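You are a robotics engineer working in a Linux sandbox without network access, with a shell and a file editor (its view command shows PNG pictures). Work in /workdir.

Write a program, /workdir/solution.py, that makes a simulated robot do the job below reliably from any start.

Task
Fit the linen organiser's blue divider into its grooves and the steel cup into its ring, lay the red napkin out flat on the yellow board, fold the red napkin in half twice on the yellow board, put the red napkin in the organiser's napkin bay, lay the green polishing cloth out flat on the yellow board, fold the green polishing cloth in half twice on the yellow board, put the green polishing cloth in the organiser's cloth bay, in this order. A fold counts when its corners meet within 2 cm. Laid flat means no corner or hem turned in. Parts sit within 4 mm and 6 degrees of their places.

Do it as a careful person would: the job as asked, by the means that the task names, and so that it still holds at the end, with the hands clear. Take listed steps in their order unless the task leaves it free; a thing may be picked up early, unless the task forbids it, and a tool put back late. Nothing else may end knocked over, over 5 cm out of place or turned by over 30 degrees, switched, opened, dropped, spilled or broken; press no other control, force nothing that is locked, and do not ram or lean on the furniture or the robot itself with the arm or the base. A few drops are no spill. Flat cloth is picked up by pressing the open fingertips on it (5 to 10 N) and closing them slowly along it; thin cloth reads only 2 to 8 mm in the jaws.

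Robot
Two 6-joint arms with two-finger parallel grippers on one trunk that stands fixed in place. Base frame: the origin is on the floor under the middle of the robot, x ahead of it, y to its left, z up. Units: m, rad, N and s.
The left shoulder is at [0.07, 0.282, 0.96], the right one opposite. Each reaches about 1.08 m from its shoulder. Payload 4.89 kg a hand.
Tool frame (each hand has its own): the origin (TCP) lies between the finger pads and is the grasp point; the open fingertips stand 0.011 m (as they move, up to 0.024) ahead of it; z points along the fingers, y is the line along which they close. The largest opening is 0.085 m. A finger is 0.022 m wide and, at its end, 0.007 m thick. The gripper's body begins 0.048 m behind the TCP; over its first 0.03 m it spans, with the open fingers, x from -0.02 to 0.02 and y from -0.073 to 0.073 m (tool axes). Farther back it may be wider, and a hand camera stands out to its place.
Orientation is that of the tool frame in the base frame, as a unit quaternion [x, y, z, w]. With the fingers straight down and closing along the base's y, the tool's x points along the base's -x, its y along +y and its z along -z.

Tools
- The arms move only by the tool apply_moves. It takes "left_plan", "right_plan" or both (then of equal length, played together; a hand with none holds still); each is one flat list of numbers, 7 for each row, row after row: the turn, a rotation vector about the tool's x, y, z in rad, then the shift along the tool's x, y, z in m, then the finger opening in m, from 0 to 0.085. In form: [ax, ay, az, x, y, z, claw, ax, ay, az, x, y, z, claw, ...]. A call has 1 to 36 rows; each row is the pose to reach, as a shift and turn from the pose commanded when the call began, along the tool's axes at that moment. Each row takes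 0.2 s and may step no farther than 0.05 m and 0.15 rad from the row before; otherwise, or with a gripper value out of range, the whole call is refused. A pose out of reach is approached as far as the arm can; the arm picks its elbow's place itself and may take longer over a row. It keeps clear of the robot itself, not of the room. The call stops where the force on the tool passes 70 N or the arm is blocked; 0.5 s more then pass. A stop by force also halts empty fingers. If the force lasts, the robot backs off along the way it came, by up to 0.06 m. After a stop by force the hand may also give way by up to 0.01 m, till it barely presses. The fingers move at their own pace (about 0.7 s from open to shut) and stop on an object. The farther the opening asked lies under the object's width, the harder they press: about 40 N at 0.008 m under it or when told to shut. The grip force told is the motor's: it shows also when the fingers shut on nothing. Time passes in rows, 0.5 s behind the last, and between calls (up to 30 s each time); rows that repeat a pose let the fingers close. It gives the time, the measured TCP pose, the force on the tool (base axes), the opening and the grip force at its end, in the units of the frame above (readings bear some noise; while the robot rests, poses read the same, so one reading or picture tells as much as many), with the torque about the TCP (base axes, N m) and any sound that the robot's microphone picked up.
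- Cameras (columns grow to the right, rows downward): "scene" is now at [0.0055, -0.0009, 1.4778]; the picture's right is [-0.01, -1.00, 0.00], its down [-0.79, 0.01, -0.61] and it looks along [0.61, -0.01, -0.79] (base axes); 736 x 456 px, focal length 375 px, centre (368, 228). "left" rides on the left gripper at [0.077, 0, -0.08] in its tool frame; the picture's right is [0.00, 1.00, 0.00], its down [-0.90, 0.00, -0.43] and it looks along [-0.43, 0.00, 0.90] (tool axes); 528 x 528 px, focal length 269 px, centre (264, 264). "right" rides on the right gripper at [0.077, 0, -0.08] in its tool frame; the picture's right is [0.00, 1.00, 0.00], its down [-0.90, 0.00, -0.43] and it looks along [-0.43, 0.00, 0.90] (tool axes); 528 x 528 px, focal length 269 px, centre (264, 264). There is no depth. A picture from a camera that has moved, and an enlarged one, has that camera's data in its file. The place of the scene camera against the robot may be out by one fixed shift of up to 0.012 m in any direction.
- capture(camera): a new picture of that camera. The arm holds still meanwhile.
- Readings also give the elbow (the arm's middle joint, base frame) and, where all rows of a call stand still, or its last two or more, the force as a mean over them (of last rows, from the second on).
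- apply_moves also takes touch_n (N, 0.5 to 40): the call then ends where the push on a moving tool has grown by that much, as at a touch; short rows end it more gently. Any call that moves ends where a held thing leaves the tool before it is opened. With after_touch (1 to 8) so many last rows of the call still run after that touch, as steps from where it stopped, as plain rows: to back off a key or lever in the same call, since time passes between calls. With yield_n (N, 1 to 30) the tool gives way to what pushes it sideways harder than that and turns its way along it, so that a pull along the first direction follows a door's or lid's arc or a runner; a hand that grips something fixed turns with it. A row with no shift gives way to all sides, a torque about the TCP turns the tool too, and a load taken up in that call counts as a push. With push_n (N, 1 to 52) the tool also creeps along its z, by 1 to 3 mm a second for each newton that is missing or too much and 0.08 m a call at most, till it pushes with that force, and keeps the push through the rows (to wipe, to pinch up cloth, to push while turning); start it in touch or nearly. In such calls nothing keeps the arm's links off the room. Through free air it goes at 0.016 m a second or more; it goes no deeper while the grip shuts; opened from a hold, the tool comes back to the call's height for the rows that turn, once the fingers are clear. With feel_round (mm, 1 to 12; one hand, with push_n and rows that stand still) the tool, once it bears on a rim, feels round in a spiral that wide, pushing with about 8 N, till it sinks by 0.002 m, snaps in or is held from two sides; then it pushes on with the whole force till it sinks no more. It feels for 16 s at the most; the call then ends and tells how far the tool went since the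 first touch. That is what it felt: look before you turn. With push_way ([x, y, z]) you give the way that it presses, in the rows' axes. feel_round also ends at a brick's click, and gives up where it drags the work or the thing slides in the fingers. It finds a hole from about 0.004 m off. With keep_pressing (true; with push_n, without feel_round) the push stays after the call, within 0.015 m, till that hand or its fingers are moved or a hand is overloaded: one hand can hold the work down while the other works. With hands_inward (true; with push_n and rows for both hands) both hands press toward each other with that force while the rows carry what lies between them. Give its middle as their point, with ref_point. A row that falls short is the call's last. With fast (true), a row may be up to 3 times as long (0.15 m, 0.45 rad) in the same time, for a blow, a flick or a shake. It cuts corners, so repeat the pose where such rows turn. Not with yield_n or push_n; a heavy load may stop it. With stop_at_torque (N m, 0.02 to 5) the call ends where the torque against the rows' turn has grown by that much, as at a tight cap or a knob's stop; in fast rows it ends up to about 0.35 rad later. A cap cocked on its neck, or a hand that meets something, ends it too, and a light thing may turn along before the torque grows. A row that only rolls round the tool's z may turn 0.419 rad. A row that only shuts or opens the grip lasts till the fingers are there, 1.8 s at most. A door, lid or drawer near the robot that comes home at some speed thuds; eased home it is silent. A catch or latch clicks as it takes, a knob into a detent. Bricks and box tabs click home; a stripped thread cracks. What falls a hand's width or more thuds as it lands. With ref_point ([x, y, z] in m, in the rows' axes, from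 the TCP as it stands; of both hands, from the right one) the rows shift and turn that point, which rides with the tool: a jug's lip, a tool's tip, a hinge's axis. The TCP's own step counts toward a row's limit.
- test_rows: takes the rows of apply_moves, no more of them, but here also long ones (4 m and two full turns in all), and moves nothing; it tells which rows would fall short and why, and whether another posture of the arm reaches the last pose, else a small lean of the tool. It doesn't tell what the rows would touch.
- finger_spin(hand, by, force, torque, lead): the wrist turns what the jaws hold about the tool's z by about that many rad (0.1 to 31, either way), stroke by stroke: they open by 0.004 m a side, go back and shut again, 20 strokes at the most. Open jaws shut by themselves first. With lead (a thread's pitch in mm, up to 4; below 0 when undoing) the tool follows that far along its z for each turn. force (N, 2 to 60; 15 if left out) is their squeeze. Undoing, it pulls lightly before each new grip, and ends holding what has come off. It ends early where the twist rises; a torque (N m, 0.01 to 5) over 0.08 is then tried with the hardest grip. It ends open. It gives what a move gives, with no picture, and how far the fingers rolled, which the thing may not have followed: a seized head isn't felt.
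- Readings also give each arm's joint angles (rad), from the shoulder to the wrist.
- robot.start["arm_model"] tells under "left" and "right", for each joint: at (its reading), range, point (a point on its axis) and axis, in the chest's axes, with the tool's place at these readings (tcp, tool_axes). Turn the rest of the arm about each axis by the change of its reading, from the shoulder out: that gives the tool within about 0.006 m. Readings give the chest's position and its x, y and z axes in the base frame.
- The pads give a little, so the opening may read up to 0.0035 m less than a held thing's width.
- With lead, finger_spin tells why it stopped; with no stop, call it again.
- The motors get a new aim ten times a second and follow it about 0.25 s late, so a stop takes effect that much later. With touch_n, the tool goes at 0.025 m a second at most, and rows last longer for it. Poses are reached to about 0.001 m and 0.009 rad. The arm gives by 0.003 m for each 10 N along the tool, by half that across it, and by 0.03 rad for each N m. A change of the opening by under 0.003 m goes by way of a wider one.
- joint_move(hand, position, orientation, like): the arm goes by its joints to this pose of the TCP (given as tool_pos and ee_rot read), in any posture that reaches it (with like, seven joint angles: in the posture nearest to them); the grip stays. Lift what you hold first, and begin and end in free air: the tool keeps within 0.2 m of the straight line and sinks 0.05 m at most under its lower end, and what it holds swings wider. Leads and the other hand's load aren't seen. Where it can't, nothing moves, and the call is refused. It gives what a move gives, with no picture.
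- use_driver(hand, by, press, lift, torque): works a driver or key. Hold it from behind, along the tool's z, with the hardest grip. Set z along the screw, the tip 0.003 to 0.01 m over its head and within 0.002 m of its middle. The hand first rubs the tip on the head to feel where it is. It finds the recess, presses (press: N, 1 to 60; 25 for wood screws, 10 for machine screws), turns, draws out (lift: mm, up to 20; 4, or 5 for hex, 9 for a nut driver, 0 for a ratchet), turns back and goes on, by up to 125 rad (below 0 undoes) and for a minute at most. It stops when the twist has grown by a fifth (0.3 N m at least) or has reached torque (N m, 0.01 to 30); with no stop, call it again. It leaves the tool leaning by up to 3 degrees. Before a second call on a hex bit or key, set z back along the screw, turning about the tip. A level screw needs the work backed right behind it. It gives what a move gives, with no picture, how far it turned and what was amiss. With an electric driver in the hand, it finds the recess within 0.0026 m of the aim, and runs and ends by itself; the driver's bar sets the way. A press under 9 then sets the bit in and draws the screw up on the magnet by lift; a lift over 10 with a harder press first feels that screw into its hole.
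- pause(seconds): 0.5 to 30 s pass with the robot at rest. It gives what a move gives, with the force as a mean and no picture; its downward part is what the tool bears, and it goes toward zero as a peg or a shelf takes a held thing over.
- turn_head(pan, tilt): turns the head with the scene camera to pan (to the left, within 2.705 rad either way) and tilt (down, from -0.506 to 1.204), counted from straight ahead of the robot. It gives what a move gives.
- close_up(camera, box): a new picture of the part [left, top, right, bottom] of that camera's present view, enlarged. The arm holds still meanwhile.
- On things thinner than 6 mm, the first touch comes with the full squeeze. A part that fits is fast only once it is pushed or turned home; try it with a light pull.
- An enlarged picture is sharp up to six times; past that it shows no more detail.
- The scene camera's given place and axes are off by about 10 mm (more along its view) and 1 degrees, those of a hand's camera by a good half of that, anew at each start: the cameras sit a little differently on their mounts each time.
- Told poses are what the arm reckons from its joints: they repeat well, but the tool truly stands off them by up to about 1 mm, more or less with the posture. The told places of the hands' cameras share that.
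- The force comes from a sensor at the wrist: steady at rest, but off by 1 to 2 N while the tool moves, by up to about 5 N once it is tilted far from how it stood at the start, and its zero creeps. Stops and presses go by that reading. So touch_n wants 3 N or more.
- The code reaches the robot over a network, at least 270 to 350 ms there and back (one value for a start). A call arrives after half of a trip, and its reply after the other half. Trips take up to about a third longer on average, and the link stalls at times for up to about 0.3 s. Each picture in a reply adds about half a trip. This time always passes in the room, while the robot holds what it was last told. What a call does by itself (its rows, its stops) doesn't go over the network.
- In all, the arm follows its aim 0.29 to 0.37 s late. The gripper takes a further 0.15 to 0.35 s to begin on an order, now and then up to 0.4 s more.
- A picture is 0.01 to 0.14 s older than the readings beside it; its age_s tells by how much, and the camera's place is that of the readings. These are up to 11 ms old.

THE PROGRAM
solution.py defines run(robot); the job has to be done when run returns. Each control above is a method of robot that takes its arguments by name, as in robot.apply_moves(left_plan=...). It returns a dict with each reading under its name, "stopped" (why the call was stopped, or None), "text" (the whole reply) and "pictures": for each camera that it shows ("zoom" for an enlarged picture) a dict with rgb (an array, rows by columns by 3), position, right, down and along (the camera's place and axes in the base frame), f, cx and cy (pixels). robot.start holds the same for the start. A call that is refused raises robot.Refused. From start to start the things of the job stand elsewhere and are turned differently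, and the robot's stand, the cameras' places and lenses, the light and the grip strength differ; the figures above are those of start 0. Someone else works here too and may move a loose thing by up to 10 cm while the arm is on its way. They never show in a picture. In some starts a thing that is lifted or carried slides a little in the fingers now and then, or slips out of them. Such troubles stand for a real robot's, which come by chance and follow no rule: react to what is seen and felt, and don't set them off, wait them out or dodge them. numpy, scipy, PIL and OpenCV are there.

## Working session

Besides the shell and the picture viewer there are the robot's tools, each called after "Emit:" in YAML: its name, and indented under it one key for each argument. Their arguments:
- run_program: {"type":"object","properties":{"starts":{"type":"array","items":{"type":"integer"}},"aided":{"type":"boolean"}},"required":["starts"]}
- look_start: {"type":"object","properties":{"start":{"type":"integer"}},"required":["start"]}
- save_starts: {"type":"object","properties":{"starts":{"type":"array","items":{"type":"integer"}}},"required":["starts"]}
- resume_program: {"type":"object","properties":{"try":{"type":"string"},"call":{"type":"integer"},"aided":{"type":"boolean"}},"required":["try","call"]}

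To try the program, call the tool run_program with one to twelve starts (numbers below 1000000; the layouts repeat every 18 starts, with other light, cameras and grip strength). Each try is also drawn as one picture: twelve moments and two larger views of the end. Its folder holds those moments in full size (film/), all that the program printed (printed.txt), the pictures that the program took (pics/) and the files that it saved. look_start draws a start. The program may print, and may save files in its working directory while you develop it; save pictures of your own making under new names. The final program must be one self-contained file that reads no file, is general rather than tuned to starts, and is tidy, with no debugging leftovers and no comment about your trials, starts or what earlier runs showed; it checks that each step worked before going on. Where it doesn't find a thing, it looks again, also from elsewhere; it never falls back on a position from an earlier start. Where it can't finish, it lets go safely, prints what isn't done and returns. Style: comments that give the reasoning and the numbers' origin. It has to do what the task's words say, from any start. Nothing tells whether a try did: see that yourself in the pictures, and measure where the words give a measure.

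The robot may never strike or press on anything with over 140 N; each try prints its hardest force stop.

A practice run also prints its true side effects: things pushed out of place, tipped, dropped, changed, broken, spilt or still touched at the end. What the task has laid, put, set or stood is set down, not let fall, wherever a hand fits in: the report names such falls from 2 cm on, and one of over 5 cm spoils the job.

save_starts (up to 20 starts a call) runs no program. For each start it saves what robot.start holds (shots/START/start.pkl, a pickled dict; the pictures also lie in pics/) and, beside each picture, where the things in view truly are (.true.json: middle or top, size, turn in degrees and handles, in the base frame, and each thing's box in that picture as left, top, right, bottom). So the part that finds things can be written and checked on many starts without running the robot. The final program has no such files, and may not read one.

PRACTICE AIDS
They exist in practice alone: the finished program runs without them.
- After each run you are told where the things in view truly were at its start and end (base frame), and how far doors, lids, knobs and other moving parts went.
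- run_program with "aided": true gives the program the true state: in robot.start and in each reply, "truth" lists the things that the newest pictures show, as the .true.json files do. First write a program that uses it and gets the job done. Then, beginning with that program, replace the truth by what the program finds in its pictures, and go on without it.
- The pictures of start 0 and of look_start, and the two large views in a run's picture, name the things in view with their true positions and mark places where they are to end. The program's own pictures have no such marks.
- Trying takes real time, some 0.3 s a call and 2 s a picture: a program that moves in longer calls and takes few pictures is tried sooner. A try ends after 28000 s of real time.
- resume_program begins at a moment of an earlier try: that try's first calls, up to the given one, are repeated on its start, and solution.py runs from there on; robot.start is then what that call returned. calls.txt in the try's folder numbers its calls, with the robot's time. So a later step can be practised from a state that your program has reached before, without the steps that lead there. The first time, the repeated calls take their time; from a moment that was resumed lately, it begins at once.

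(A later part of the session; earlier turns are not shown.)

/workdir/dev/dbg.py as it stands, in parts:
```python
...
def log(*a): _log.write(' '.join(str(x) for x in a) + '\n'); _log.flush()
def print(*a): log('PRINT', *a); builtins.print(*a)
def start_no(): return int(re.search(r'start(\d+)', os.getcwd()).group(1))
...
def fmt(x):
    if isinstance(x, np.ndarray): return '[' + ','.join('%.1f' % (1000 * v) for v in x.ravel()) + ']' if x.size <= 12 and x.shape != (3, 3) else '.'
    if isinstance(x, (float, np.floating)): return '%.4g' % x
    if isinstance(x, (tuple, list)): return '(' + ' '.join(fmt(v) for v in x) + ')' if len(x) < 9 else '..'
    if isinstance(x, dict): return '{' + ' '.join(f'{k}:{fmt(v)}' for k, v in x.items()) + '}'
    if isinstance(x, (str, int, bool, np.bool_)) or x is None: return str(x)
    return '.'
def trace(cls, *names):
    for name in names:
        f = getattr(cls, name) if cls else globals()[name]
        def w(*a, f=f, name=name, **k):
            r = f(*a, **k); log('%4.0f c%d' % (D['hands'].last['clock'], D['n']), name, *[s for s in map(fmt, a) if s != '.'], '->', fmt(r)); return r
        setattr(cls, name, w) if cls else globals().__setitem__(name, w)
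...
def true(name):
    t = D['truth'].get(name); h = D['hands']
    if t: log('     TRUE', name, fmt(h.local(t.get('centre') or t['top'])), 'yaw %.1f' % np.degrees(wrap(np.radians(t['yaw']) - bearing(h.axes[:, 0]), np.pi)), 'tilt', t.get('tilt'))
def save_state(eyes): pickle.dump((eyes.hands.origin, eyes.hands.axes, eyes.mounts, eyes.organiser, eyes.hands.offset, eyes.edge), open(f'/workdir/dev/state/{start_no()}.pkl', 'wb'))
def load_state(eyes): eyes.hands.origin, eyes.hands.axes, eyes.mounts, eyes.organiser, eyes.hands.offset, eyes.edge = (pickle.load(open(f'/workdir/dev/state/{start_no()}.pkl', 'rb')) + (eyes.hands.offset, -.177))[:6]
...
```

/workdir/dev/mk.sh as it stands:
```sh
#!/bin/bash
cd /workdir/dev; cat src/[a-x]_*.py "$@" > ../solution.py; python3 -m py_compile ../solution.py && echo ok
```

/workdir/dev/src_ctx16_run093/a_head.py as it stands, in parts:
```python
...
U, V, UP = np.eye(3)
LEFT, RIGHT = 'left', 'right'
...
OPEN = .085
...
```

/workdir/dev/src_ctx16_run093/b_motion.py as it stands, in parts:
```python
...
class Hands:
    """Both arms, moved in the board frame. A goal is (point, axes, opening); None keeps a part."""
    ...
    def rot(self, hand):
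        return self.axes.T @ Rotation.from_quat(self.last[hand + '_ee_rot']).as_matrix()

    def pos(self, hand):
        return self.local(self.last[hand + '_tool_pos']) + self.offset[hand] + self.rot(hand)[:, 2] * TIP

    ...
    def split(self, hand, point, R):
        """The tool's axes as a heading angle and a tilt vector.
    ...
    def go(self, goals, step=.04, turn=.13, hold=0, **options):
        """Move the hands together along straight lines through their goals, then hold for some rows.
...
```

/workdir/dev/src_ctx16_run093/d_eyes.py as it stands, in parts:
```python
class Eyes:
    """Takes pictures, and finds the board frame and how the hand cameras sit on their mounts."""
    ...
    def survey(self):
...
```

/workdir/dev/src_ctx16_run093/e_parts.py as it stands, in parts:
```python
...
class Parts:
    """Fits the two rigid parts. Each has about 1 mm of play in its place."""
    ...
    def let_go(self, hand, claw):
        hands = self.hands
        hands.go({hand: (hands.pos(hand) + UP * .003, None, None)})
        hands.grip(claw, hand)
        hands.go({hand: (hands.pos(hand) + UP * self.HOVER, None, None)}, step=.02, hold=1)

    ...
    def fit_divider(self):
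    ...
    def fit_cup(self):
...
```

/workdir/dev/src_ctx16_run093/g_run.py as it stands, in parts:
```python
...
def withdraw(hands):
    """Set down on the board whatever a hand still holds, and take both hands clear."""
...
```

View /workdir/sheets/f2.png

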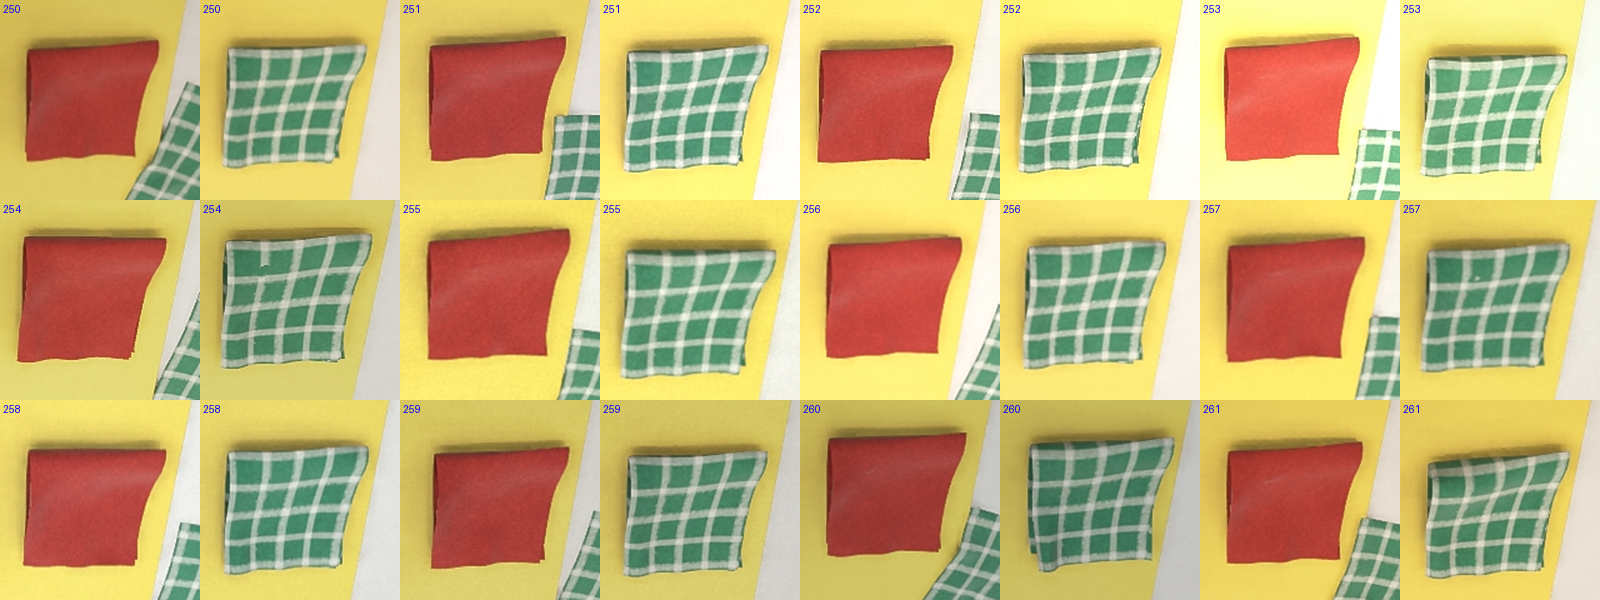

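```bash
cd /workdir; grep -h 'RES red bay' runs/096_start*/log.txt | cut -c13-; echo; for s in 253 254 255 258 260; do echo == $s; grep -B8 -A9 'retreat' runs/096_start$s/log.txt | grep -v -E 'seen|carry' | cut -c1-150; done; echo; for r in 091 092 096; do echo "$r scoop gaps: $(grep -h -B1 'LAY.*- scoop' runs/${r}_start*/log.txt | grep ' scoop .* r [0-9]' | awk '{print $NF}' | tr '\n' ' ')"; done
```

```text
c262 16 7,4 5,-2 -4,-2 -8,1 top 23
c236 13 5,2 6,-1 -4,-2 -7,0 top 18
c255 13 4,6 6,-3 -3,-4 -6,1 top 20
c249 13 6,5 4,-3 -5,-1 -5,0 top 17
c255 12 4,2 6,-3 -4,1 -6,0 top 19
c238 14 7,4 4,-2 -5,-3 -6,1 top 19
c247 12 5,3 4,-2 -5,-1 -4,0 top 22
c215 14 7,4 3,-2 -5,-2 -5,0 top 21
c258 18 5,6 8,-1 -4,0 -9,-5 top 32
c236 14 3,5 5,-2 -2,-6 -7,3 top 22
c238 13 5,1 6,-1 -4,-1 -7,0 top 20
c240 14 5,5 5,-2 -5,-4 -5,1 top 22

== 253
     gap after grip 0.0068
  c356 scoop 11,-75,2 17,-70,3 14,-75,5 17,-75,1 top 32 r 6.8
LAY gre - scoop c356 8 -6,0 1,5 -3,0 end 105
  c356 placed 11,-75,2 17,-70,3 14,-75,5 17,-75,1 top 32 r 6.8
  c358 draw_out 10,-74,2 17,-70,3 15,-74,5 17,-75,1 top 21
  c364 slide 15,63,2 22,67,3 18,62,5 21,62,1 top 22
 937 c366 retreat green -> None
  c370 slide 8,-73,2 14,-68,3 11,-74,5 12,-74,1 top 17
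  c376 slide 15,-64,2 22,-59,3 19,-64,5 21,-65,1 top 19
  c382 scoop 16,-66,2 23,-64,3 20,-71,5 22,-67,1 top 19 r 4.0
LAY gre - scoop c382 8 -6,1 1,3 -1,-4 end 112
LAY gre 0 wall c385 8 -7,3 1,4 -4,-1 end 97
RES gre bay c389 9 -5,2 3,3 -1,-4 3,-1 top 21
== 254
     gap after grip 0.0101
  c227 scoop 18,-81,2 21,-77,2 15,-85,4 19,-85,1 top 37
LAY red - scoop c227 10 -1,4 1,8 -4,0 end 96
  c227 placed 18,-81,2 21,-77,2 15,-85,4 19,-85,1 top 37
  c229 draw_out 18,-81,2 21,-77,2 16,-85,4 19,-85,1 top 24
  c235 slide 18,55,2 20,60,2 17,50,4 19,51,1 top 20
 590 c237 retreat red -> None
  c241 slide 24,-70,2 27,-67,2 22,-75,4 24,-75,1 top 14
  c247 scoop 22,-75,2 25,-73,2 20,-83,4 22,-80,1 top 17 r 3.6
LAY red - scoop c247 12 -1,5 3,7 -2,-4 end 101
LAY red 0 wall c250 13 -1,10 3,13 -1,4 end 85
RES red bay c255 12 4,2 6,-3 -4,1 -6,0 top 19
  c261 sweep -417,14,-29 -173,18,-3 -133,232,-3 -389,274,-6 top 12 l 2.9
== 255
     gap after grip 0.008
  c339 scoop 13,-75,3 16,-70,4 13,-79,6 17,-79,1 top 35 r 8.0
LAY gre - scoop c339 10 -4,4 -1,9 -4,0 end 103
  c339 placed 13,-75,3 16,-70,4 13,-79,6 17,-79,1 top 35 r 8.0
  c341 draw_out 13,-75,3 16,-70,4 14,-78,6 17,-79,1 top 23
  c347 slide 14,63,3 19,68,4 15,59,6 19,59,1 top 23
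 921 c349 retreat green -> None
  c353 slide 6,-70,3 11,-66,4 7,-75,6 11,-75,1 top 18
  c359 slide 17,-64,3 22,-59,4 18,-68,6 21,-68,1 top 18
  c365 scoop 16,-68,3 20,-65,4 17,-76,6 21,-71,1 top 20 r 4.5
LAY gre - scoop c365 12 -5,4 -1,6 -4,-5 end 110
LAY gre 0 wall c368 9 -7,4 -1,8 -4,1 end 96
RES gre bay c372 9 -4,2 2,5 -1,-4 3,-2 top 20
== 258
     gap after grip 0.0097
  c230 scoop 17,-84,2 19,-79,2 19,-84,6 21,-91,1 top 37 r 9.7
LAY red - scoop c230 11 -4,6 -1,11 -2,6 end 94
  c230 placed 17,-84,2 19,-79,2 19,-84,6 21,-91,1 top 37 r 9.7
  c232 draw_out 18,-84,2 20,-79,2 19,-84,6 21,-90,1 top 21
  c238 slide 19,52,2 22,58,2 22,51,6 24,46,1 top 20
 597 c240 retreat red -> None
  c244 slide 17,-74,2 19,-68,2 18,-75,6 20,-80,1 top 15
  c250 scoop 19,-82,1 20,-77,2 19,-86,4 23,-89,1 top 25 r 2.7
LAY red - scoop c250 12 -4,7 -3,11 -4,3 end 95
LAY red 0 wall c253 18 -11,15 -5,18 -5,9 end 79
RES red bay c258 18 5,6 8,-1 -4,0 -9,-5 top 32
  c264 sweep -410,12,-25 -167,49,-3 -156,268,-3 -407,275,-24 top 12 l 2.4
== 260
     gap after grip 0.0072
  c351 scoop 14,-75,2 10,-73,4 13,-81,8 24,-77,1 top 45 r 7.2
LAY gre - scoop c351 14 -10,1 -13,4 -11,-5 end 103
  c351 placed 14,-75,2 10,-73,4 13,-81,8 24,-77,1 top 45 r 7.2
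  c353 draw_out 14,-75,2 10,-72,4 14,-81,7 24,-77,1 top 22
  c359 slide 15,65,2 11,68,4 15,59,8 25,63,1 top 20
 924 c361 retreat green -> None
  c365 slide 12,-70,2 8,-67,4 11,-77,7 22,-72,1 top 16
  c371 slide 15,-67,2 12,-63,4 15,-72,8 26,-67,1 top 16
  c377 scoop 15,-72,2 11,-69,5 15,-80,9 25,-72,1 top 17 r 4.0
LAY gre - scoop c377 15 -11,1 -14,3 -11,-8 end 106
LAY gre 0 wall c380 11 -9,6 -6,8 -6,-1 end 92
RES gre bay c384 13 -4,3 -1,5 -1,-7 5,-2 top 17

091 scoop gaps: 3.0 3.4 6.4 3.2 4.0 3.2 3.8 3.7 4.8 4.4 4.4 3.3 4.4 7.6 3.5 4.3 4.0 4.0 2.9 4.0 2.8 4.8 3.4 4.6 
092 scoop gaps: 3.4 4.2 4.1 4.1 3.2 4.0 4.0 4.4 3.2 4.0 4.0 4.0 2.4 3.6 3.6 3.6 4.1 4.1 2.8 4.0 4.4 4.0 4.4 8.4 4.8 
096 scoop gaps: 2.9 3.9 3.7 4.4 2.6 5.0 2.9 6.8 4.0 3.6 4.3 4.0 8.0 4.5 2.9 4.0 4.3 4.3 9.7 2.7 4.1 4.0 4.0 4.0 7.2 4.0 3.6 4.1 
```

```bash
cd /workdir; python3 - <<'E'
import glob, re, numpy as np
for col in ('red', 'gre'):
  for runs in (('091', '092'), ('096',)):
    rows = []
    for r in runs:
        for d in sorted(glob.glob(f'runs/{r}_start*')):
            L = open(d + '/log.txt', errors='ignore').read().split('\n')
            edge = [float(l.split()[2]) * 1000 for l in L if l.startswith('RES edge')]
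            for i, l in enumerate(L):
                if l.startswith(f'LAY {col} - scoop'):
                    sc = L[i - 1]
                    sl = [x for x in L[:i] if ' slide ' in x][-1]
                    v = np.mean([int(p.split(',')[1]) for p in sl.split()[2:6]])
                    top = int(sl.split()[7])
                    g = re.search(r' r ([\d.]+)', sc); g = float(g.group(1)) if g else 10
                    rows.append((round(v - edge[0]), g, top))
    print(col, runs, ' '.join(f'{v}:{g}' for v, g, t in sorted(rows)))
E
```

```text
red ('091', '092') 95:10 96:4.4 96:7.6 97:3.7 97:4.1 98:2.9 98:3.0 98:3.2 98:3.3 98:3.4 98:4.1 98:4.4 99:2.4 99:2.8 99:4.0 100:4.0 100:6.4 101:2.8 101:3.2 101:4.4 102:3.2 102:3.4 102:3.5 102:4.0 103:3.2 103:3.6
red ('096',) 97:2.6 98:9.7 98:10 99:2.9 99:4.0 100:2.9 100:4.0 101:4.0 102:3.7 103:2.7 103:3.6 104:2.9 104:3.6 104:4.3
gre ('091', '092') 107:8.4 109:3.4 109:4.2 109:4.8 110:4.1 111:3.8 111:4.0 111:4.4 112:4.0 112:4.0 112:4.0 112:4.0 112:4.4 112:4.4 112:4.8 113:3.6 113:4.0 113:4.0 113:4.0 113:4.1 113:4.3 113:4.6 113:4.8 115:3.6
gre ('096',) 106:7.2 108:8.0 109:6.8 110:4.0 111:3.9 111:4.0 111:4.1 112:4.1 112:4.4 112:4.5 113:4.0 113:4.0 113:4.3 113:5.0 116:4.3
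```

```bash
cd /workdir; python3 - <<'E'
import glob, re
n = 0
for d in sorted(glob.glob('runs/*_start*')):
    try: L = open(d + '/log.txt', errors='ignore').read().split('\n')
    except OSError: continue
    if not any('TRUE divider' in l or 'divider' in l for l in L): continue
    n += 1
    end = next((i for i, l in enumerate(L) if l.startswith('RES parts')), len(L))
    div = next((i for i, l in enumerate(L) if 'TRUE divider' in l), end)
    for i, l in enumerate(L[:end]):
        if 'left the tool' in l: print(d[5:], 'DIV' if i < div else 'cup', l.strip()[:45], '|', L[div].strip()[:60] if i < div and div < len(L) else '')
print(n, 'tries with the parts')
E
sed -n 1,14p runs/096_start250/log.txt | cut -c1-150; sed -n 42,52p runs/096_start250/calls.txt
```

```text
022_start101 cup c39 TEXT stopped in row 8 (right hand): the h | 
029_start113 cup c68 TEXT stopped in row 8 (right hand): the h | 
038_start135 cup c105 TEXT stopped in row 4 (left hand): the h | 
038_start137 cup c146 TEXT stopped in row 2 (right hand): the  | 
038_start142 cup c89 TEXT stopped in row 8 (right hand): the h | 
062_start168 cup c78 TEXT stopped in row 15 (left hand): the h | 
062_start168 cup c80 TEXT stopped in row 1 (left hand): the he | 
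073_start190 cup c95 TEXT stopped in row 14 (left hand): the h | 
077_start190 cup c70 TEXT stopped in row 18 (left hand): the h | 
077_start195 DIV c48 TEXT stopped in row 1 (right hand): the h | TRUE divider [261.8,36.1,28.1] yaw -0.0 tilt 0
077_start195 cup c90 TEXT stopped in row 17 (left hand): the h | 
082_start190 cup c71 TEXT stopped in row 12 (left hand): the h | 
082_start190 cup c96 TEXT stopped in row 28 (left hand): the h | 
082_start190 cup c131 TEXT stopped in row 7 (left hand): the h | 
082_start191 DIV c48 TEXT stopped in row 1 (right hand): the h | TRUE divider [259.6,36.5,28.2] yaw -0.0 tilt 0
082_start191 cup c91 TEXT stopped in row 12 (left hand): the h | 
082_start191 cup c109 TEXT stopped in row 17 (left hand): the  | 
082_start191 cup c130 TEXT stopped in row 23 (left hand): the  | 
082_start199 cup c96 TEXT stopped in row 12 (left hand): the h | 
082_start199 cup c135 TEXT stopped in row 13 (left hand): the  | 
084_start178 cup c83 TEXT stopped in row 13 (left hand): the h | 
084_start199 cup c103 TEXT stopped in row 12 (left hand): the  | 
085_start191 DIV c48 TEXT stopped in row 1 (right hand): the h | TRUE divider [260.3,35.8,28.1] yaw -0.0 tilt 0
090_start202 cup c82 TEXT stopped in row 13 (left hand): the h | 
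090_start205 cup c106 TEXT stopped in row 11 (right hand): the | 
090_start211 cup c107 TEXT stopped in row 7 (left hand): the h | 
090_start216 cup c103 TEXT stopped in row 8 (right hand): the  | 
091_start223 cup c103 TEXT stopped in row 17 (right hand): the | 
092_start223 DIV c47 TEXT stopped in row 1 (right hand): the h | TRUE divider [261.5,36.8,28.8] yaw -0.1 tilt 0
092_start229 DIV c47 TEXT stopped in row 1 (left hand): the he | TRUE divider [260.2,35.3,27.8] yaw 0.0 tilt 0
096_start250 DIV c48 TEXT stopped in row 1 (right hand): the h | TRUE divider [262.4,36.5,28.5] yaw -0.1 tilt 0
096_start253 cup c78 TEXT stopped in row 19 (left hand): the h | 
096_start256 DIV c47 TEXT stopped in row 1 (right hand): the h | TRUE divider [261.3,35.7,28.0] yaw -0.0 tilt 0
194 tries with the parts
RES edge -0.1759 [-0.8,0.1,0.0]
     c48 TEXT stopped in row 1 (right hand): the held thing left the tool; the commanded pose is now the measured one
 186 c80 insert right [260.0,36.9,29.1] 0.03 -> True
 191 c84 divider_seated right -> True
     TRUE divider [262.4,36.5,28.5] yaw -0.1 tilt 0
 249 c106 free_cup [-132.0,191.0,0.0] -> None
 320 c137 insert right [143.2,181.2,44.0] 0.023 -> True
     TRUE straw cup [145.3,182.4,36.5] yaw -17.1 tilt 0
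RES parts c147
  c154 slide -413,-203,-11 -164,-199,-13 -163,50,-3 -410,48,-14 top 0
     seen -411,-198 -170,-189 -162,6 -404,39
  c160 slide -414,-191,-74 -164,-187,-73 -163,0,-3 -407,-1,-19 top 1
     seen -410,-183 -164,-177 -165,-16 -400,-2
  c165 sweep -410,-185,-87 -162,-182,-82 -158,-45,-2 -400,-8,-9 top 11 l 2.3
42 106.1 s apply_moves
43 106.4 s capture
44 107.9 s apply_moves
45 110.6 s apply_moves
46 112.5 s apply_moves
47 114.0 s apply_moves
48 115.0 s apply_moves
49 115.2 s capture
50 119.5 s apply_moves
51 119.8 s capture
52 124.1 s apply_moves
```

```bash
cd /workdir/dev; cp -r src src_ctx16b
cat > x31.py <<'E'
# test of the recovery: let go of the cup part of the way to its ring
trace(Parts, 'find_cup', 'take', 'raise_cup', 'free_cup', 'seat_cup', 'set_down_cup', 'insert')
_lead = Parts.lead_cup; DROP = [(.5, .65, .75, .82, .88, .94)[start_no() % 6]]
def lead_cup(self, hand, goals, **o):
    if DROP and o.get('step') == .02 and isinstance(goals, list):
        f = DROP.pop(); h = self.hands; a, b = goals[0][0], goals[1][0]; n = np.linalg.norm(b - a)
        R0 = h.rot(hand); turn = Rotation.from_matrix(R0.T @ goals[1][1]).as_rotvec()
        at = lambda x, claw: (a + (b - a) * min(x, 1), R0 @ Rotation.from_rotvec(turn * min(x, 1)).as_matrix(), claw)
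        h.go({hand: [goals[0], at(f - .03 / n, None), at(f + .03 / n, .06)]}, step=.02)
        log('RES drop', f, fmt(h.pos(hand)))
        self.foot = h.pos(hand) + h.rot(hand) @ self.keel * .3
        return False
    return _lead(self, hand, goals, **o)
Parts.lead_cup = lead_cup
_fc = Parts.find_cup
def find_cup(self):
    try: return _fc(self)
    finally: true('straw cup'); true('linen organiser')
Parts.find_cup = find_cup
def run(robot):
    hands = Hands(robot); eyes = Eyes(hands); parts = Parts(hands, eyes)
    try:
        eyes.survey(); save_state(eyes); parts.fit_divider(); parts.fit_cup(); log('RES done'); true('straw cup')
    except Exception: log('RES', traceback.format_exc()[-200:])
    withdraw(hands)
E
./mk.sh dbg.py x31.py
```

```text
ok
```

Emit:
run_program:
  starts: [262,263,264,265,266,267,268,269,270,271,272,273]
  aided: true

```text
start 262: the program ran to its end; ended at 398 s after 166 calls; force stops 0; side effects: none; picture: runs/097_start262/film.png
truly, at the start (base frame, m): divider middle [0.873, 0.197, 0.773], turned -35.0 degrees; straw cup middle [0.781, 0.291, 0.775], turned 131.0 degrees; red napkin middle [0.486, 0.181, 0.74], its own corners [[0.324, 0.174, 0.699], [0.504, 0.006, 0.732], [0.657, 0.204, 0.747], [0.459, 0.354, 0.74]], 100% lying open; yellow board top [0.721, 0.061, 0.744], turned -45.0 degrees; organiser's napkin bay top [0.87, -0.158, 0.745], turned -45.0 degrees; green polishing cloth middle [0.616, 0.353, 0.74], its own corners [[0.426, 0.345, 0.734], [0.615, 0.169, 0.746], [0.797, 0.359, 0.741], [0.61, 0.532, 0.724]], 100% lying open; organiser's cloth bay top [0.993, -0.035, 0.745], turned -45.0 degrees
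truly, at the end (base frame, m): divider middle [0.933, -0.097, 0.772], turned -45.0 degrees; straw cup middle [0.953, 0.087, 0.78], turned 59.0 degrees; red napkin middle [0.486, 0.181, 0.74], its own corners [[0.324, 0.175, 0.699], [0.504, 0.006, 0.732], [0.657, 0.204, 0.747], [0.459, 0.354, 0.74]], 100% lying open; yellow board top [0.721, 0.061, 0.744], turned -45.0 degrees; organiser's napkin bay top [0.87, -0.159, 0.745], turned -45.0 degrees; green polishing cloth middle [0.615, 0.352, 0.741], its own corners [[0.426, 0.345, 0.734], [0.613, 0.168, 0.746], [0.796, 0.354, 0.741], [0.611, 0.532, 0.728]], 100% lying open; organiser's cloth bay top [0.994, -0.036, 0.745], turned -45.0 degrees; linen organiser middle [0.911, -0.076, 0.757], turned -45.0 degrees

start 263: the program ran to its end; ended at 402 s after 165 calls; force stops 0; side effects: none; picture: runs/097_start263/film.png
truly, at the start (base frame, m): divider middle [0.793, -0.017, 0.773], turned -44.0 degrees; straw cup middle [0.706, 0.089, 0.775], turned 134.0 degrees; red napkin middle [0.441, -0.019, 0.741], its own corners [[0.259, -0.011, 0.741], [0.426, -0.196, 0.739], [0.615, -0.029, 0.745], [0.447, 0.156, 0.741]], 100% lying open; yellow board top [0.651, -0.151, 0.744], turned -45.0 degrees; organiser's napkin bay top [0.799, -0.371, 0.745], turned -45.0 degrees; green polishing cloth middle [0.555, 0.155, 0.74], its own corners [[0.375, 0.159, 0.711], [0.534, -0.028, 0.742], [0.734, 0.139, 0.741], [0.565, 0.329, 0.718]], 100% lying open; organiser's cloth bay top [0.922, -0.247, 0.745], turned -45.0 degrees; linen organiser middle [0.84, -0.288, 0.757], turned -45.0 degrees
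truly, at the end (base frame, m): divider middle [0.861, -0.309, 0.772], turned -45.0 degrees; straw cup middle [0.88, -0.125, 0.78], turned 0.0 degrees; red napkin middle [0.441, -0.019, 0.741], its own corners [[0.259, -0.011, 0.741], [0.426, -0.196, 0.739], [0.615, -0.029, 0.745], [0.448, 0.156, 0.741]], 100% lying open; yellow board top [0.651, -0.151, 0.744], turned -45.0 degrees; organiser's napkin bay top [0.799, -0.371, 0.745], turned -45.0 degrees; green polishing cloth middle [0.595, 0.13, 0.742], its own corners [[0.412, 0.179, 0.74], [0.548, -0.041, 0.746], [0.765, 0.075, 0.741], [0.643, 0.304, 0.741]], 100% lying open; organiser's cloth bay top [0.922, -0.247, 0.745], turned -45.0 degrees; linen organiser middle [0.84, -0.288, 0.757], turned -45.0 degrees

start 264: the program ran to its end; ended at 406 s after 164 calls; force stops 0; side effects: none; picture: runs/097_start264/film.png
truly, at the start (base frame, m): divider middle [0.795, 0.131, 0.773], turned -45.0 degrees; straw cup middle [0.759, 0.242, 0.775], turned -103.0 degrees; red napkin middle [0.402, 0.125, 0.739], its own corners [[0.22, 0.147, 0.735], [0.391, -0.031, 0.699], [0.573, 0.101, 0.748], [0.421, 0.298, 0.741]], 100% lying open; yellow board top [0.651, -0.01, 0.744], turned -45.0 degrees; organiser's napkin bay top [0.799, -0.229, 0.745], turned -45.0 degrees; green polishing cloth middle [0.574, 0.277, 0.741], its own corners [[0.384, 0.278, 0.742], [0.566, 0.093, 0.749], [0.756, 0.274, 0.741], [0.573, 0.459, 0.736]], 100% lying open; organiser's cloth bay top [0.922, -0.106, 0.745], turned -45.0 degrees; linen organiser middle [0.84, -0.147, 0.757], turned -45.0 degrees; divider rest middle [0.795, 0.131, 0.75], turned -45.0 degrees
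truly, at the end (base frame, m): divider middle [0.861, -0.167, 0.772], turned -45.0 degrees; straw cup middle [0.881, 0.018, 0.78], turned 53.0 degrees; red napkin middle [0.402, 0.125, 0.739], its own corners [[0.22, 0.147, 0.735], [0.391, -0.031, 0.699], [0.573, 0.101, 0.748], [0.421, 0.298, 0.741]], 100% lying open; yellow board top [0.651, -0.01, 0.744], turned -45.0 degrees; organiser's napkin bay top [0.799, -0.229, 0.745], turned -45.0 degrees; green polishing cloth middle [0.574, 0.277, 0.741], its own corners [[0.384, 0.278, 0.742], [0.566, 0.094, 0.75], [0.755, 0.273, 0.741], [0.574, 0.459, 0.737]], 100% lying open; organiser's cloth bay top [0.922, -0.106, 0.745], turned -45.0 degrees; linen organiser middle [0.84, -0.147, 0.757], turned -45.0 degrees

start 265: the program ran to its end; ended at 359 s after 147 calls; force stops 0; side effects: none; picture: runs/097_start265/film.png
truly, at the start (base frame, m): divider middle [0.826, 0.169, 0.773], turned -39.0 degrees; straw cup middle [0.732, 0.253, 0.775], turned 137.0 degrees; red napkin middle [0.433, 0.167, 0.739], its own corners [[0.251, 0.179, 0.734], [0.425, 0.002, 0.71], [0.605, 0.154, 0.746], [0.443, 0.341, 0.738]], 100% lying open; yellow board top [0.686, 0.025, 0.744], turned -45.0 degrees; organiser's napkin bay top [0.834, -0.194, 0.745], turned -45.0 degrees; green polishing cloth middle [0.593, 0.34, 0.739], its own corners [[0.408, 0.34, 0.721], [0.581, 0.156, 0.742], [0.774, 0.335, 0.741], [0.595, 0.504, 0.705]], 100% lying open; organiser's cloth bay top [0.957, -0.071, 0.745], turned -45.0 degrees; linen organiser middle [0.875, -0.111, 0.757], turned -45.0 degrees; measure leaflet middle [0.92, 0.565, 0.873], turned 45.0 degrees
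truly, at the end (base frame, m): divider middle [0.898, -0.131, 0.772], turned -45.0 degrees; straw cup middle [0.918, 0.053, 0.78], turned 150.0 degrees; red napkin middle [0.433, 0.167, 0.739], its own corners [[0.251, 0.179, 0.734], [0.425, 0.002, 0.71], [0.605, 0.154, 0.746], [0.443, 0.341, 0.738]], 100% lying open; yellow board top [0.686, 0.025, 0.744], turned -45.0 degrees; organiser's napkin bay top [0.835, -0.193, 0.745], turned -45.0 degrees; green polishing cloth middle [0.593, 0.339, 0.739], its own corners [[0.408, 0.34, 0.72], [0.58, 0.155, 0.742], [0.774, 0.333, 0.741], [0.595, 0.506, 0.708]], 100% lying open; organiser's cloth bay top [0.958, -0.07, 0.745], turned -45.0 degrees; linen organiser middle [0.876, -0.111, 0.757], turned -45.0 degrees

start 266: the program ran to its end; ended at 359 s after 155 calls; force stops 0; side effects: none; picture: runs/097_start266/film.png
truly, at the start (base frame, m): divider middle [0.866, 0.052, 0.773], turned -47.0 degrees; straw cup middle [0.788, 0.214, 0.775], turned -17.0 degrees; red napkin middle [0.467, 0.05, 0.738], its own corners [[0.296, 0.069, 0.71], [0.47, -0.106, 0.698], [0.638, 0.038, 0.747], [0.473, 0.224, 0.74]], 98% lying open; yellow board top [0.721, -0.081, 0.744], turned -45.0 degrees; organiser's napkin bay top [0.87, -0.3, 0.745], turned -45.0 degrees; green polishing cloth middle [0.609, 0.184, 0.741], its own corners [[0.419, 0.199, 0.738], [0.585, 0.0, 0.746], [0.789, 0.166, 0.741], [0.623, 0.366, 0.741]], 100% lying open; organiser's cloth bay top [0.993, -0.177, 0.745], turned -45.0 degrees; divider rest middle [0.866, 0.052, 0.75], turned -47.0 degrees; measure leaflet middle [0.956, 0.459, 0.873], turned 45.0 degrees; valve spring middle [1.004, 0.099, 0.763], turned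 135.0 degrees; plunger middle [1.061, 0.156, 0.777], turned 135.0 degrees
truly, at the end (base frame, m): divider middle [0.932, -0.238, 0.772], turned -45.0 degrees; straw cup middle [0.953, -0.053, 0.78], turned -28.0 degrees; red napkin middle [0.467, 0.05, 0.738], its own corners [[0.296, 0.069, 0.71], [0.47, -0.106, 0.698], [0.638, 0.038, 0.747], [0.473, 0.224, 0.74]], 98% lying open; yellow board top [0.721, -0.081, 0.744], turned -45.0 degrees; organiser's napkin bay top [0.87, -0.3, 0.745], turned -45.0 degrees; green polishing cloth middle [0.608, 0.183, 0.741], its own corners [[0.419, 0.199, 0.738], [0.585, 0.0, 0.746], [0.788, 0.165, 0.741], [0.623, 0.365, 0.741]], 100% lying open; organiser's cloth bay top [0.993, -0.177, 0.745], turned -45.0 degrees; linen organiser middle [0.911, -0.217, 0.757], turned -45.0 degrees

start 267: the program ran to its end; ended at 399 s after 168 calls; force stops 0; side effects: none; picture: runs/097_start267/film.png
truly, at the start (base frame, m): divider middle [0.795, 0.131, 0.773], turned -45.0 degrees; straw cup middle [0.694, 0.227, 0.775], turned 135.0 degrees; red napkin middle [0.384, 0.131, 0.737], its own corners [[0.214, 0.138, 0.705], [0.395, -0.032, 0.708], [0.556, 0.133, 0.741], [0.382, 0.298, 0.719]], 96% lying open; yellow board top [0.651, -0.01, 0.744], turned -45.0 degrees; organiser's napkin bay top [0.799, -0.229, 0.745], turned -45.0 degrees; green polishing cloth middle [0.533, 0.282, 0.739], its own corners [[0.35, 0.28, 0.715], [0.519, 0.098, 0.742], [0.713, 0.275, 0.741], [0.541, 0.46, 0.722]], 100% lying open; organiser's cloth bay top [0.922, -0.106, 0.745], turned -45.0 degrees; measure leaflet middle [0.885, 0.529, 0.873], turned 45.0 degrees; linen organiser middle [0.84, -0.147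, 0.757], turned -45.0 degrees; divider rest middle [0.795, 0.131, 0.75], turned -45.0 degrees
truly, at the end (base frame, m): divider middle [0.861, -0.167, 0.772], turned -45.0 degrees; straw cup middle [0.88, 0.017, 0.78], turned 2.0 degrees; red napkin middle [0.384, 0.131, 0.737], its own corners [[0.214, 0.138, 0.705], [0.395, -0.032, 0.708], [0.556, 0.133, 0.741], [0.382, 0.299, 0.72]], 96% lying open; yellow board top [0.651, -0.01, 0.744], turned -45.0 degrees; organiser's napkin bay top [0.799, -0.229, 0.745], turned -45.0 degrees; green polishing cloth middle [0.571, 0.263, 0.742], its own corners [[0.389, 0.317, 0.737], [0.524, 0.096, 0.742], [0.735, 0.2, 0.741], [0.625, 0.435, 0.741]], 99% lying open; organiser's cloth bay top [0.922, -0.106, 0.745], turned -45.0 degrees; linen organiser middle [0.84, -0.146, 0.757], turned -45.0 degrees

start 268: the program ran to its end; ended at 410 s after 172 calls; force stops 0; side effects: none; picture: runs/097_start268/film.png
truly, at the start (base frame, m): divider middle [0.761, 0.025, 0.773], turned -43.0 degrees; straw cup middle [0.657, 0.113, 0.775], turned 131.0 degrees; red napkin middle [0.361, 0.035, 0.739], its own corners [[0.179, 0.032, 0.733], [0.358, -0.141, 0.731], [0.534, 0.035, 0.741], [0.358, 0.208, 0.73]], 100% lying open; yellow board top [0.615, -0.116, 0.744], turned -45.0 degrees; organiser's napkin bay top [0.764, -0.335, 0.745], turned -45.0 degrees; green polishing cloth middle [0.511, 0.171, 0.741], its own corners [[0.32, 0.162, 0.739], [0.511, -0.013, 0.747], [0.692, 0.177, 0.741], [0.503, 0.351, 0.73]], 100% lying open; organiser's cloth bay top [0.887, -0.212, 0.745], turned -45.0 degrees; measure leaflet middle [0.849, 0.423, 0.873], turned 45.0 degrees; divider rest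 middle [0.761, 0.025, 0.75], turned -43.0 degrees; linen organiser middle [0.804, -0.253, 0.757], turned -45.0 degrees; valve spring middle [0.898, 0.064, 0.763], turned 135.0 degrees
truly, at the end (base frame, m): divider middle [0.826, -0.275, 0.772], turned -45.0 degrees; straw cup middle [0.845, -0.088, 0.78], turned -56.0 degrees; red napkin middle [0.361, 0.035, 0.739], its own corners [[0.179, 0.032, 0.733], [0.358, -0.141, 0.731], [0.534, 0.035, 0.741], [0.358, 0.208, 0.729]], 100% lying open; yellow board top [0.615, -0.116, 0.744], turned -45.0 degrees; organiser's napkin bay top [0.764, -0.335, 0.745], turned -45.0 degrees; green polishing cloth middle [0.536, 0.156, 0.741], its own corners [[0.347, 0.171, 0.743], [0.518, -0.021, 0.746], [0.715, 0.134, 0.741], [0.552, 0.336, 0.74]], 100% lying open; organiser's cloth bay top [0.887, -0.212, 0.745], turned -45.0 degrees; linen organiser middle [0.805, -0.253, 0.757], turned -45.0 degrees

start 269: the program ran to its end; ended at 346 s after 146 calls; force stops 0; side effects: none; picture: runs/097_start269/film.png
truly, at the start (base frame, m): divider middle [0.798, 0.194, 0.773], turned -47.0 degrees; straw cup middle [0.711, 0.286, 0.775], turned 142.0 degrees; red napkin middle [0.392, 0.211, 0.739], its own corners [[0.22, 0.205, 0.712], [0.387, 0.042, 0.718], [0.565, 0.206, 0.741], [0.395, 0.385, 0.732]], 100% lying open; yellow board top [0.651, 0.061, 0.744], turned -45.0 degrees; organiser's napkin bay top [0.799, -0.158, 0.745], turned -45.0 degrees; green polishing cloth middle [0.551, 0.351, 0.741], its own corners [[0.361, 0.326, 0.742], [0.567, 0.167, 0.747], [0.73, 0.373, 0.741], [0.532, 0.524, 0.717]], 100% lying open; organiser's cloth bay top [0.922, -0.035, 0.745], turned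 -45.0 degrees; measure leaflet middle [0.885, 0.6, 0.873], turned 45.0 degrees; linen organiser middle [0.84, -0.076, 0.757], turned -45.0 degrees; divider rest middle [0.798, 0.194, 0.75], turned -47.0 degrees
truly, at the end (base frame, m): divider middle [0.861, -0.098, 0.772], turned -45.0 degrees; straw cup middle [0.881, 0.087, 0.78], turned -96.0 degrees; red napkin middle [0.392, 0.211, 0.739], its own corners [[0.22, 0.205, 0.712], [0.387, 0.042, 0.718], [0.565, 0.206, 0.741], [0.395, 0.385, 0.732]], 100% lying open; yellow board top [0.651, 0.061, 0.744], turned -45.0 degrees; organiser's napkin bay top [0.799, -0.158, 0.745], turned -45.0 degrees; green polishing cloth middle [0.551, 0.351, 0.741], its own corners [[0.361, 0.326, 0.742], [0.567, 0.167, 0.747], [0.73, 0.373, 0.741], [0.532, 0.524, 0.717]], 100% lying open; organiser's cloth bay top [0.922, -0.035, 0.745], turned -45.0 degrees; linen organiser middle [0.84, -0.076, 0.757], turned -45.0 degrees

start 270: the program ran to its end; ended at 356 s after 149 calls; force stops 0; side effects: none; picture: runs/097_start270/film.png
truly, at the start (base frame, m): divider middle [0.856, 0.049, 0.773], turned -47.0 degrees; straw cup middle [0.77, 0.16, 0.775], turned 129.0 degrees; red napkin middle [0.476, 0.061, 0.739], its own corners [[0.304, 0.094, 0.717], [0.448, -0.091, 0.698], [0.644, 0.02, 0.747], [0.512, 0.231, 0.741]], 100% lying open; yellow board top [0.721, -0.081, 0.744], turned -45.0 degrees; organiser's napkin bay top [0.87, -0.3, 0.745], turned -45.0 degrees; green polishing cloth middle [0.612, 0.219, 0.739], its own corners [[0.43, 0.203, 0.715], [0.611, 0.035, 0.745], [0.792, 0.225, 0.741], [0.616, 0.388, 0.709]], 100% lying open; organiser's cloth bay top [0.993,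 -0.177, 0.745], turned -45.0 degrees; divider rest middle [0.856, 0.049, 0.75], turned -47.0 degrees; linen organiser middle [0.91, -0.217, 0.757], turned -45.0 degrees
truly, at the end (base frame, m): divider middle [0.932, -0.238, 0.772], turned -45.0 degrees; straw cup middle [0.953, -0.053, 0.78], turned 120.0 degrees; red napkin middle [0.476, 0.061, 0.739], its own corners [[0.304, 0.094, 0.717], [0.449, -0.091, 0.698], [0.644, 0.02, 0.747], [0.512, 0.231, 0.741]], 100% lying open; yellow board top [0.721, -0.081, 0.744], turned -45.0 degrees; organiser's napkin bay top [0.87, -0.3, 0.745], turned -45.0 degrees; green polishing cloth middle [0.611, 0.218, 0.739], its own corners [[0.431, 0.201, 0.713], [0.61, 0.035, 0.745], [0.791, 0.224, 0.741], [0.615, 0.389, 0.71]], 99% lying open; organiser's cloth bay top [0.993, -0.177, 0.745], turned -45.0 degrees; linen organiser middle [0.911, -0.217, 0.757], turned -45.0 degrees

start 271: the program ran to its end; ended at 374 s after 159 calls; force stops 0; side effects: none; picture: runs/097_start271/film.png
truly, at the start (base frame, m): divider middle [0.868, 0.121, 0.773], turned -44.0 degrees; straw cup middle [0.769, 0.215, 0.775], turned 140.0 degrees; red napkin middle [0.487, 0.099, 0.738], its own corners [[0.322, 0.108, 0.701], [0.502, -0.064, 0.709], [0.659, 0.104, 0.745], [0.476, 0.273, 0.741]], 96% lying open; yellow board top [0.721, -0.01, 0.744], turned -45.0 degrees; organiser's napkin bay top [0.87, -0.229, 0.745], turned -45.0 degrees; green polishing cloth middle [0.625, 0.293, 0.74], its own corners [[0.435, 0.277, 0.734], [0.632, 0.109, 0.747], [0.806, 0.306, 0.741], [0.618, 0.464, 0.711]], 100% lying open; organiser's cloth bay top [0.993, -0.106, 0.745], turned -45.0 degrees; divider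 rest middle [0.868, 0.121, 0.75], turned -44.0 degrees
truly, at the end (base frame, m): divider middle [0.933, -0.169, 0.772], turned -45.0 degrees; straw cup middle [0.953, 0.018, 0.78], turned 144.0 degrees; red napkin middle [0.487, 0.099, 0.738], its own corners [[0.322, 0.109, 0.701], [0.502, -0.064, 0.709], [0.659, 0.104, 0.745], [0.476, 0.273, 0.741]], 96% lying open; yellow board top [0.721, -0.01, 0.744], turned -45.0 degrees; organiser's napkin bay top [0.87, -0.229, 0.745], turned -45.0 degrees; green polishing cloth middle [0.625, 0.293, 0.74], its own corners [[0.435, 0.277, 0.734], [0.63, 0.109, 0.747], [0.805, 0.304, 0.741], [0.618, 0.464, 0.712]], 100% lying open; organiser's cloth bay top [0.994, -0.107, 0.745], turned -45.0 degrees; linen organiser middle [0.911, -0.147, 0.757], turned -45.0 degrees

start 272: the program ran to its end; ended at 379 s after 156 calls; force stops 0; side effects: none; picture: runs/097_start272/film.png
truly, at the start (base frame, m): divider middle [0.832, 0.082, 0.773], turned -40.0 degrees; straw cup middle [0.745, 0.177, 0.775], turned 142.0 degrees; red napkin middle [0.439, 0.084, 0.739], its own corners [[0.259, 0.099, 0.727], [0.435, -0.075, 0.702], [0.61, 0.069, 0.748], [0.449, 0.258, 0.741]], 100% lying open; yellow board top [0.686, -0.045, 0.744], turned -45.0 degrees; organiser's napkin bay top [0.834, -0.264, 0.745], turned -45.0 degrees; green polishing cloth middle [0.578, 0.249, 0.739], its own corners [[0.409, 0.26, 0.698], [0.542, 0.069, 0.741], [0.756, 0.22, 0.741], [0.603, 0.429, 0.732]], 100% lying open; organiser's cloth bay top [0.957, -0.141, 0.745], turned -45.0 degrees; linen organiser middle [0.875, -0.182, 0.757], turned -45.0 degrees; divider rest middle [0.832, 0.082, 0.75], turned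 -40.0 degrees
truly, at the end (base frame, m): divider middle [0.897, -0.203, 0.772], turned -45.0 degrees; straw cup middle [0.916, -0.018, 0.78], turned 129.0 degrees; red napkin middle [0.439, 0.084, 0.739], its own corners [[0.259, 0.099, 0.727], [0.435, -0.074, 0.702], [0.61, 0.069, 0.747], [0.449, 0.258, 0.741]], 100% lying open; yellow board top [0.686, -0.045, 0.744], turned -45.0 degrees; organiser's napkin bay top [0.835, -0.264, 0.745], turned -45.0 degrees; green polishing cloth middle [0.578, 0.248, 0.74], its own corners [[0.409, 0.26, 0.697], [0.541, 0.069, 0.741], [0.755, 0.217, 0.741], [0.603, 0.428, 0.733]], 100% lying open; organiser's cloth bay top [0.958, -0.141, 0.745], turned -45.0 degrees; linen organiser middle [0.875, -0.182, 0.757], turned -45.0 degrees

start 273: the program ran to its end; ended at 375 s after 157 calls; force stops 0; side effects: none; picture: runs/097_start273/film.png
truly, at the start (base frame, m): divider middle [0.796, 0.122, 0.773], turned -44.0 degrees; straw cup middle [0.684, 0.228, 0.775], turned 147.0 degrees; red napkin middle [0.421, 0.115, 0.74], its own corners [[0.251, 0.095, 0.709], [0.443, -0.061, 0.74], [0.592, 0.143, 0.746], [0.39, 0.287, 0.74]], 100% lying open; yellow board top [0.651, -0.01, 0.744], turned -45.0 degrees; organiser's napkin bay top [0.799, -0.229, 0.745], turned -45.0 degrees; green polishing cloth middle [0.553, 0.311, 0.738], its own corners [[0.377, 0.292, 0.707], [0.549, 0.128, 0.742], [0.733, 0.314, 0.741], [0.562, 0.476, 0.703]], 98% lying open; organiser's cloth bay top [0.922, -0.106, 0.745], turned -45.0 degrees; linen organiser middle [0.84, -0.147, 0.757], turned -45.0 degrees; divider rest middle [0.796, 0.122, 0.75], turned -44.0 degrees
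truly, at the end (base frame, m): divider middle [0.863, -0.167, 0.772], turned -45.0 degrees; straw cup middle [0.883, 0.018, 0.78], turned 151.0 degrees; red napkin middle [0.421, 0.115, 0.74], its own corners [[0.251, 0.095, 0.709], [0.443, -0.061, 0.74], [0.592, 0.142, 0.746], [0.39, 0.287, 0.74]], 100% lying open; yellow board top [0.651, -0.01, 0.744], turned -45.0 degrees; organiser's napkin bay top [0.8, -0.228, 0.745], turned -45.0 degrees; green polishing cloth middle [0.582, 0.293, 0.741], its own corners [[0.394, 0.312, 0.736], [0.558, 0.12, 0.745], [0.76, 0.266, 0.741], [0.603, 0.471, 0.732]], 100% lying open; organiser's cloth bay top [0.923, -0.105, 0.745], turned -45.0 degrees; linen organiser middle [0.841, -0.146, 0.757], turned -45.0 degrees
```

```bash
cd /workdir; for d in runs/097_start*; do echo "${d: -3} $(sed -n '/RES drop/,$p' $d/log.txt | grep -E 'RES drop|TRUE straw|raise_cup|take .*False|TEXT|RES (done|Trace)' | sed -E 's/ +[0-9]* ?c[0-9]+ //; s/ +TRUE straw cup//; s/yaw [-0-9.]+ //; s/raise_cup.*/raise/; s/RES //; s/\.[0-9]([],])/\1/g; s/TEXT (.{25}).*/\1/' | tr '\n' '|' | cut -c1-230)"; done
```

```text
262 drop 0.88 [142,180,88]| [55,169,21] tilt 90|raise| [-73,37,35] tilt 0|done| [144,181,36] tilt 0|
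263 drop 0.94 [142,180,90]| [31,139,25] tilt 89|raise| [-74,39,35] tilt 0|done| [142,181,36] tilt 0|
264 drop 0.5 [60,126,88]| [-2,49,25] tilt 90|raise| [-76,38,35] tilt 0|done| [142,182,36] tilt 0|
265 drop 0.65 [-21,74,88]| [-68,50,35] tilt 0|done| [145,183,36] tilt 0|
266 drop 0.75 [114,162,88]| [67,133,35] tilt 0|done| [144,183,36] tilt 0|
267 drop 0.82 [128,172,89]| [55,126,25] tilt 90|raise| [-73,35,35] tilt 0|done| [143,180,36] tilt 0|
268 drop 0.88 [143,179,88]| [36,107,25] tilt 90|raise| [-74,37,35] tilt 0|done| [143,182,36] tilt 0|
269 drop 0.94 [143,181,88]| [35,165,21] tilt 90|raise| [-74,38,35] tilt 0|done| [143,181,36] tilt 0|
270 drop 0.5 [60,124,88]| [25,106,34] tilt 0|done| [144,184,35] tilt 0|
271 drop 0.65 [-35,61,91]| [-71,39,34] tilt 0|done| [144,184,35] tilt 0|
272 drop 0.75 [113,162,89]| [82,142,34] tilt 0|done| [143,180,35] tilt 0|
273 drop 0.82 [129,172,89]| [85,143,35] tilt 0|done| [143,183,36] tilt 0|
```

```bash
cd /workdir/dev; tail -8 ../runs/091_start223/log.txt | cut -c1-170; sed -n 99,106p ../runs/091_start223/calls.txt; ls -la state/223.pkl
cat > x32.py <<'E'
trace(Parts, 'find_cup', 'take', 'raise_cup', 'free_cup', 'seat_cup', 'set_down_cup', 'insert')
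_fc = Parts.find_cup
def find_cup(self):
    try: return _fc(self)
    finally: true('straw cup'); true('linen organiser')
Parts.find_cup = find_cup
def run(robot):
    hands = Hands(robot); eyes = Eyes(hands); load_state(eyes); D['hands'] = hands; parts = Parts(hands, eyes)
    try:
        parts.foot = hands.pos(RIGHT) - UP * .3
        parts.let_go(RIGHT, OPEN)
        parts.fit_cup(); log('RES done'); true('straw cup')
    except Exception: log('RES', traceback.format_exc()[-200:])
    withdraw(hands)
E
./mk.sh dbg.py x32.py
```

```text
 326 c134 raise_cup [122.0,92.0,0.0] [866.0,-500.0,-0.0] False -> None
 360 c148 raise_cup [122.0,92.0,0.0] [866.0,-500.0,-0.0] False -> None
 394 c162 raise_cup [122.0,92.0,0.0] [866.0,-500.0,-0.0] False -> None
 428 c176 raise_cup [122.0,92.0,0.0] [866.0,-500.0,-0.0] False -> None
 463 c190 raise_cup [122.0,92.0,0.0] [866.0,-500.0,-0.0] False -> None
 497 c204 raise_cup [122.0,92.0,0.0] [866.0,-500.0,-0.0] False -> None
 531 c218 raise_cup [122.0,92.0,0.0] [866.0,-500.0,-0.0] False -> None
PRINT Stopped: the cup would not go into its ring. Not done: fit the cup, lay out the red cloth, fold the red cloth, fold again the red cloth, put away the red cloth, lay
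99 242.8 s capture
100 244.3 s apply_moves
101 247.1 s apply_moves
102 249.8 s apply_moves
103 253.9 s apply_moves
104 255.1 s apply_moves
105 257.2 s apply_moves
106 259.0 s apply_moves
-rw-r--r-- 1 agent agent 740 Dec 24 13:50 state/223.pkl
ok
```

Emit:
resume_program:
  try: "091_start223"
  call: 103
  aided: true

```text
start 223: the program ran to its end; ended at 436 s after 78 calls; force stops 0; side effects: none; picture: runs/098_start223/film.png
truly, at the start (base frame, m): divider middle [0.829, -0.052, 0.773], turned -42.0 degrees; straw cup middle [0.739, 0.035, 0.775], turned 137.0 degrees; red napkin middle [0.437, -0.04, 0.739], its own corners [[0.266, -0.015, 0.711], [0.409, -0.199, 0.705], [0.606, -0.074, 0.749], [0.467, 0.133, 0.741]], 100% lying open; yellow board top [0.686, -0.187, 0.744], turned -45.0 degrees; organiser's napkin bay top [0.834, -0.406, 0.745], turned -45.0 degrees; green polishing cloth middle [0.591, 0.119, 0.74], its own corners [[0.413, 0.13, 0.707], [0.561, -0.063, 0.742], [0.771, 0.095, 0.741], [0.61, 0.292, 0.717]], 100% lying open; organiser's cloth bay top [0.957, -0.283, 0.745], turned -45.0 degrees; measure leaflet middle [0.92, 0.353, 0.873], turned 45.0 degrees; linen organiser middle [0.875, -0.324, 0.757], turned -45.0 degrees; divider rest middle [0.829, -0.052, 0.75], turned -42.0 degrees; valve spring middle [0.969, -0.007, 0.763], turned 135.0 degrees; plunger middle [1.025, 0.049, 0.777], turned 135.0 degrees
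truly, at the end (base frame, m): divider middle [0.896, -0.344, 0.772], turned -45.0 degrees; straw cup middle [0.916, -0.159, 0.78], turned -180.0 degrees; red napkin middle [0.437, -0.04, 0.739], its own corners [[0.266, -0.015, 0.711], [0.409, -0.199, 0.705], [0.606, -0.074, 0.749], [0.467, 0.133, 0.741]], 100% lying open; yellow board top [0.686, -0.187, 0.744], turned -45.0 degrees; organiser's napkin bay top [0.834, -0.406, 0.745], turned -45.0 degrees; green polishing cloth middle [0.591, 0.118, 0.74], its own corners [[0.414, 0.13, 0.707], [0.561, -0.063, 0.741], [0.77, 0.094, 0.741], [0.611, 0.291, 0.717]], 100% lying open; organiser's cloth bay top [0.957, -0.283, 0.745], turned -45.0 degrees; linen organiser middle [0.875, -0.324, 0.757], turned -45.0 degrees
```

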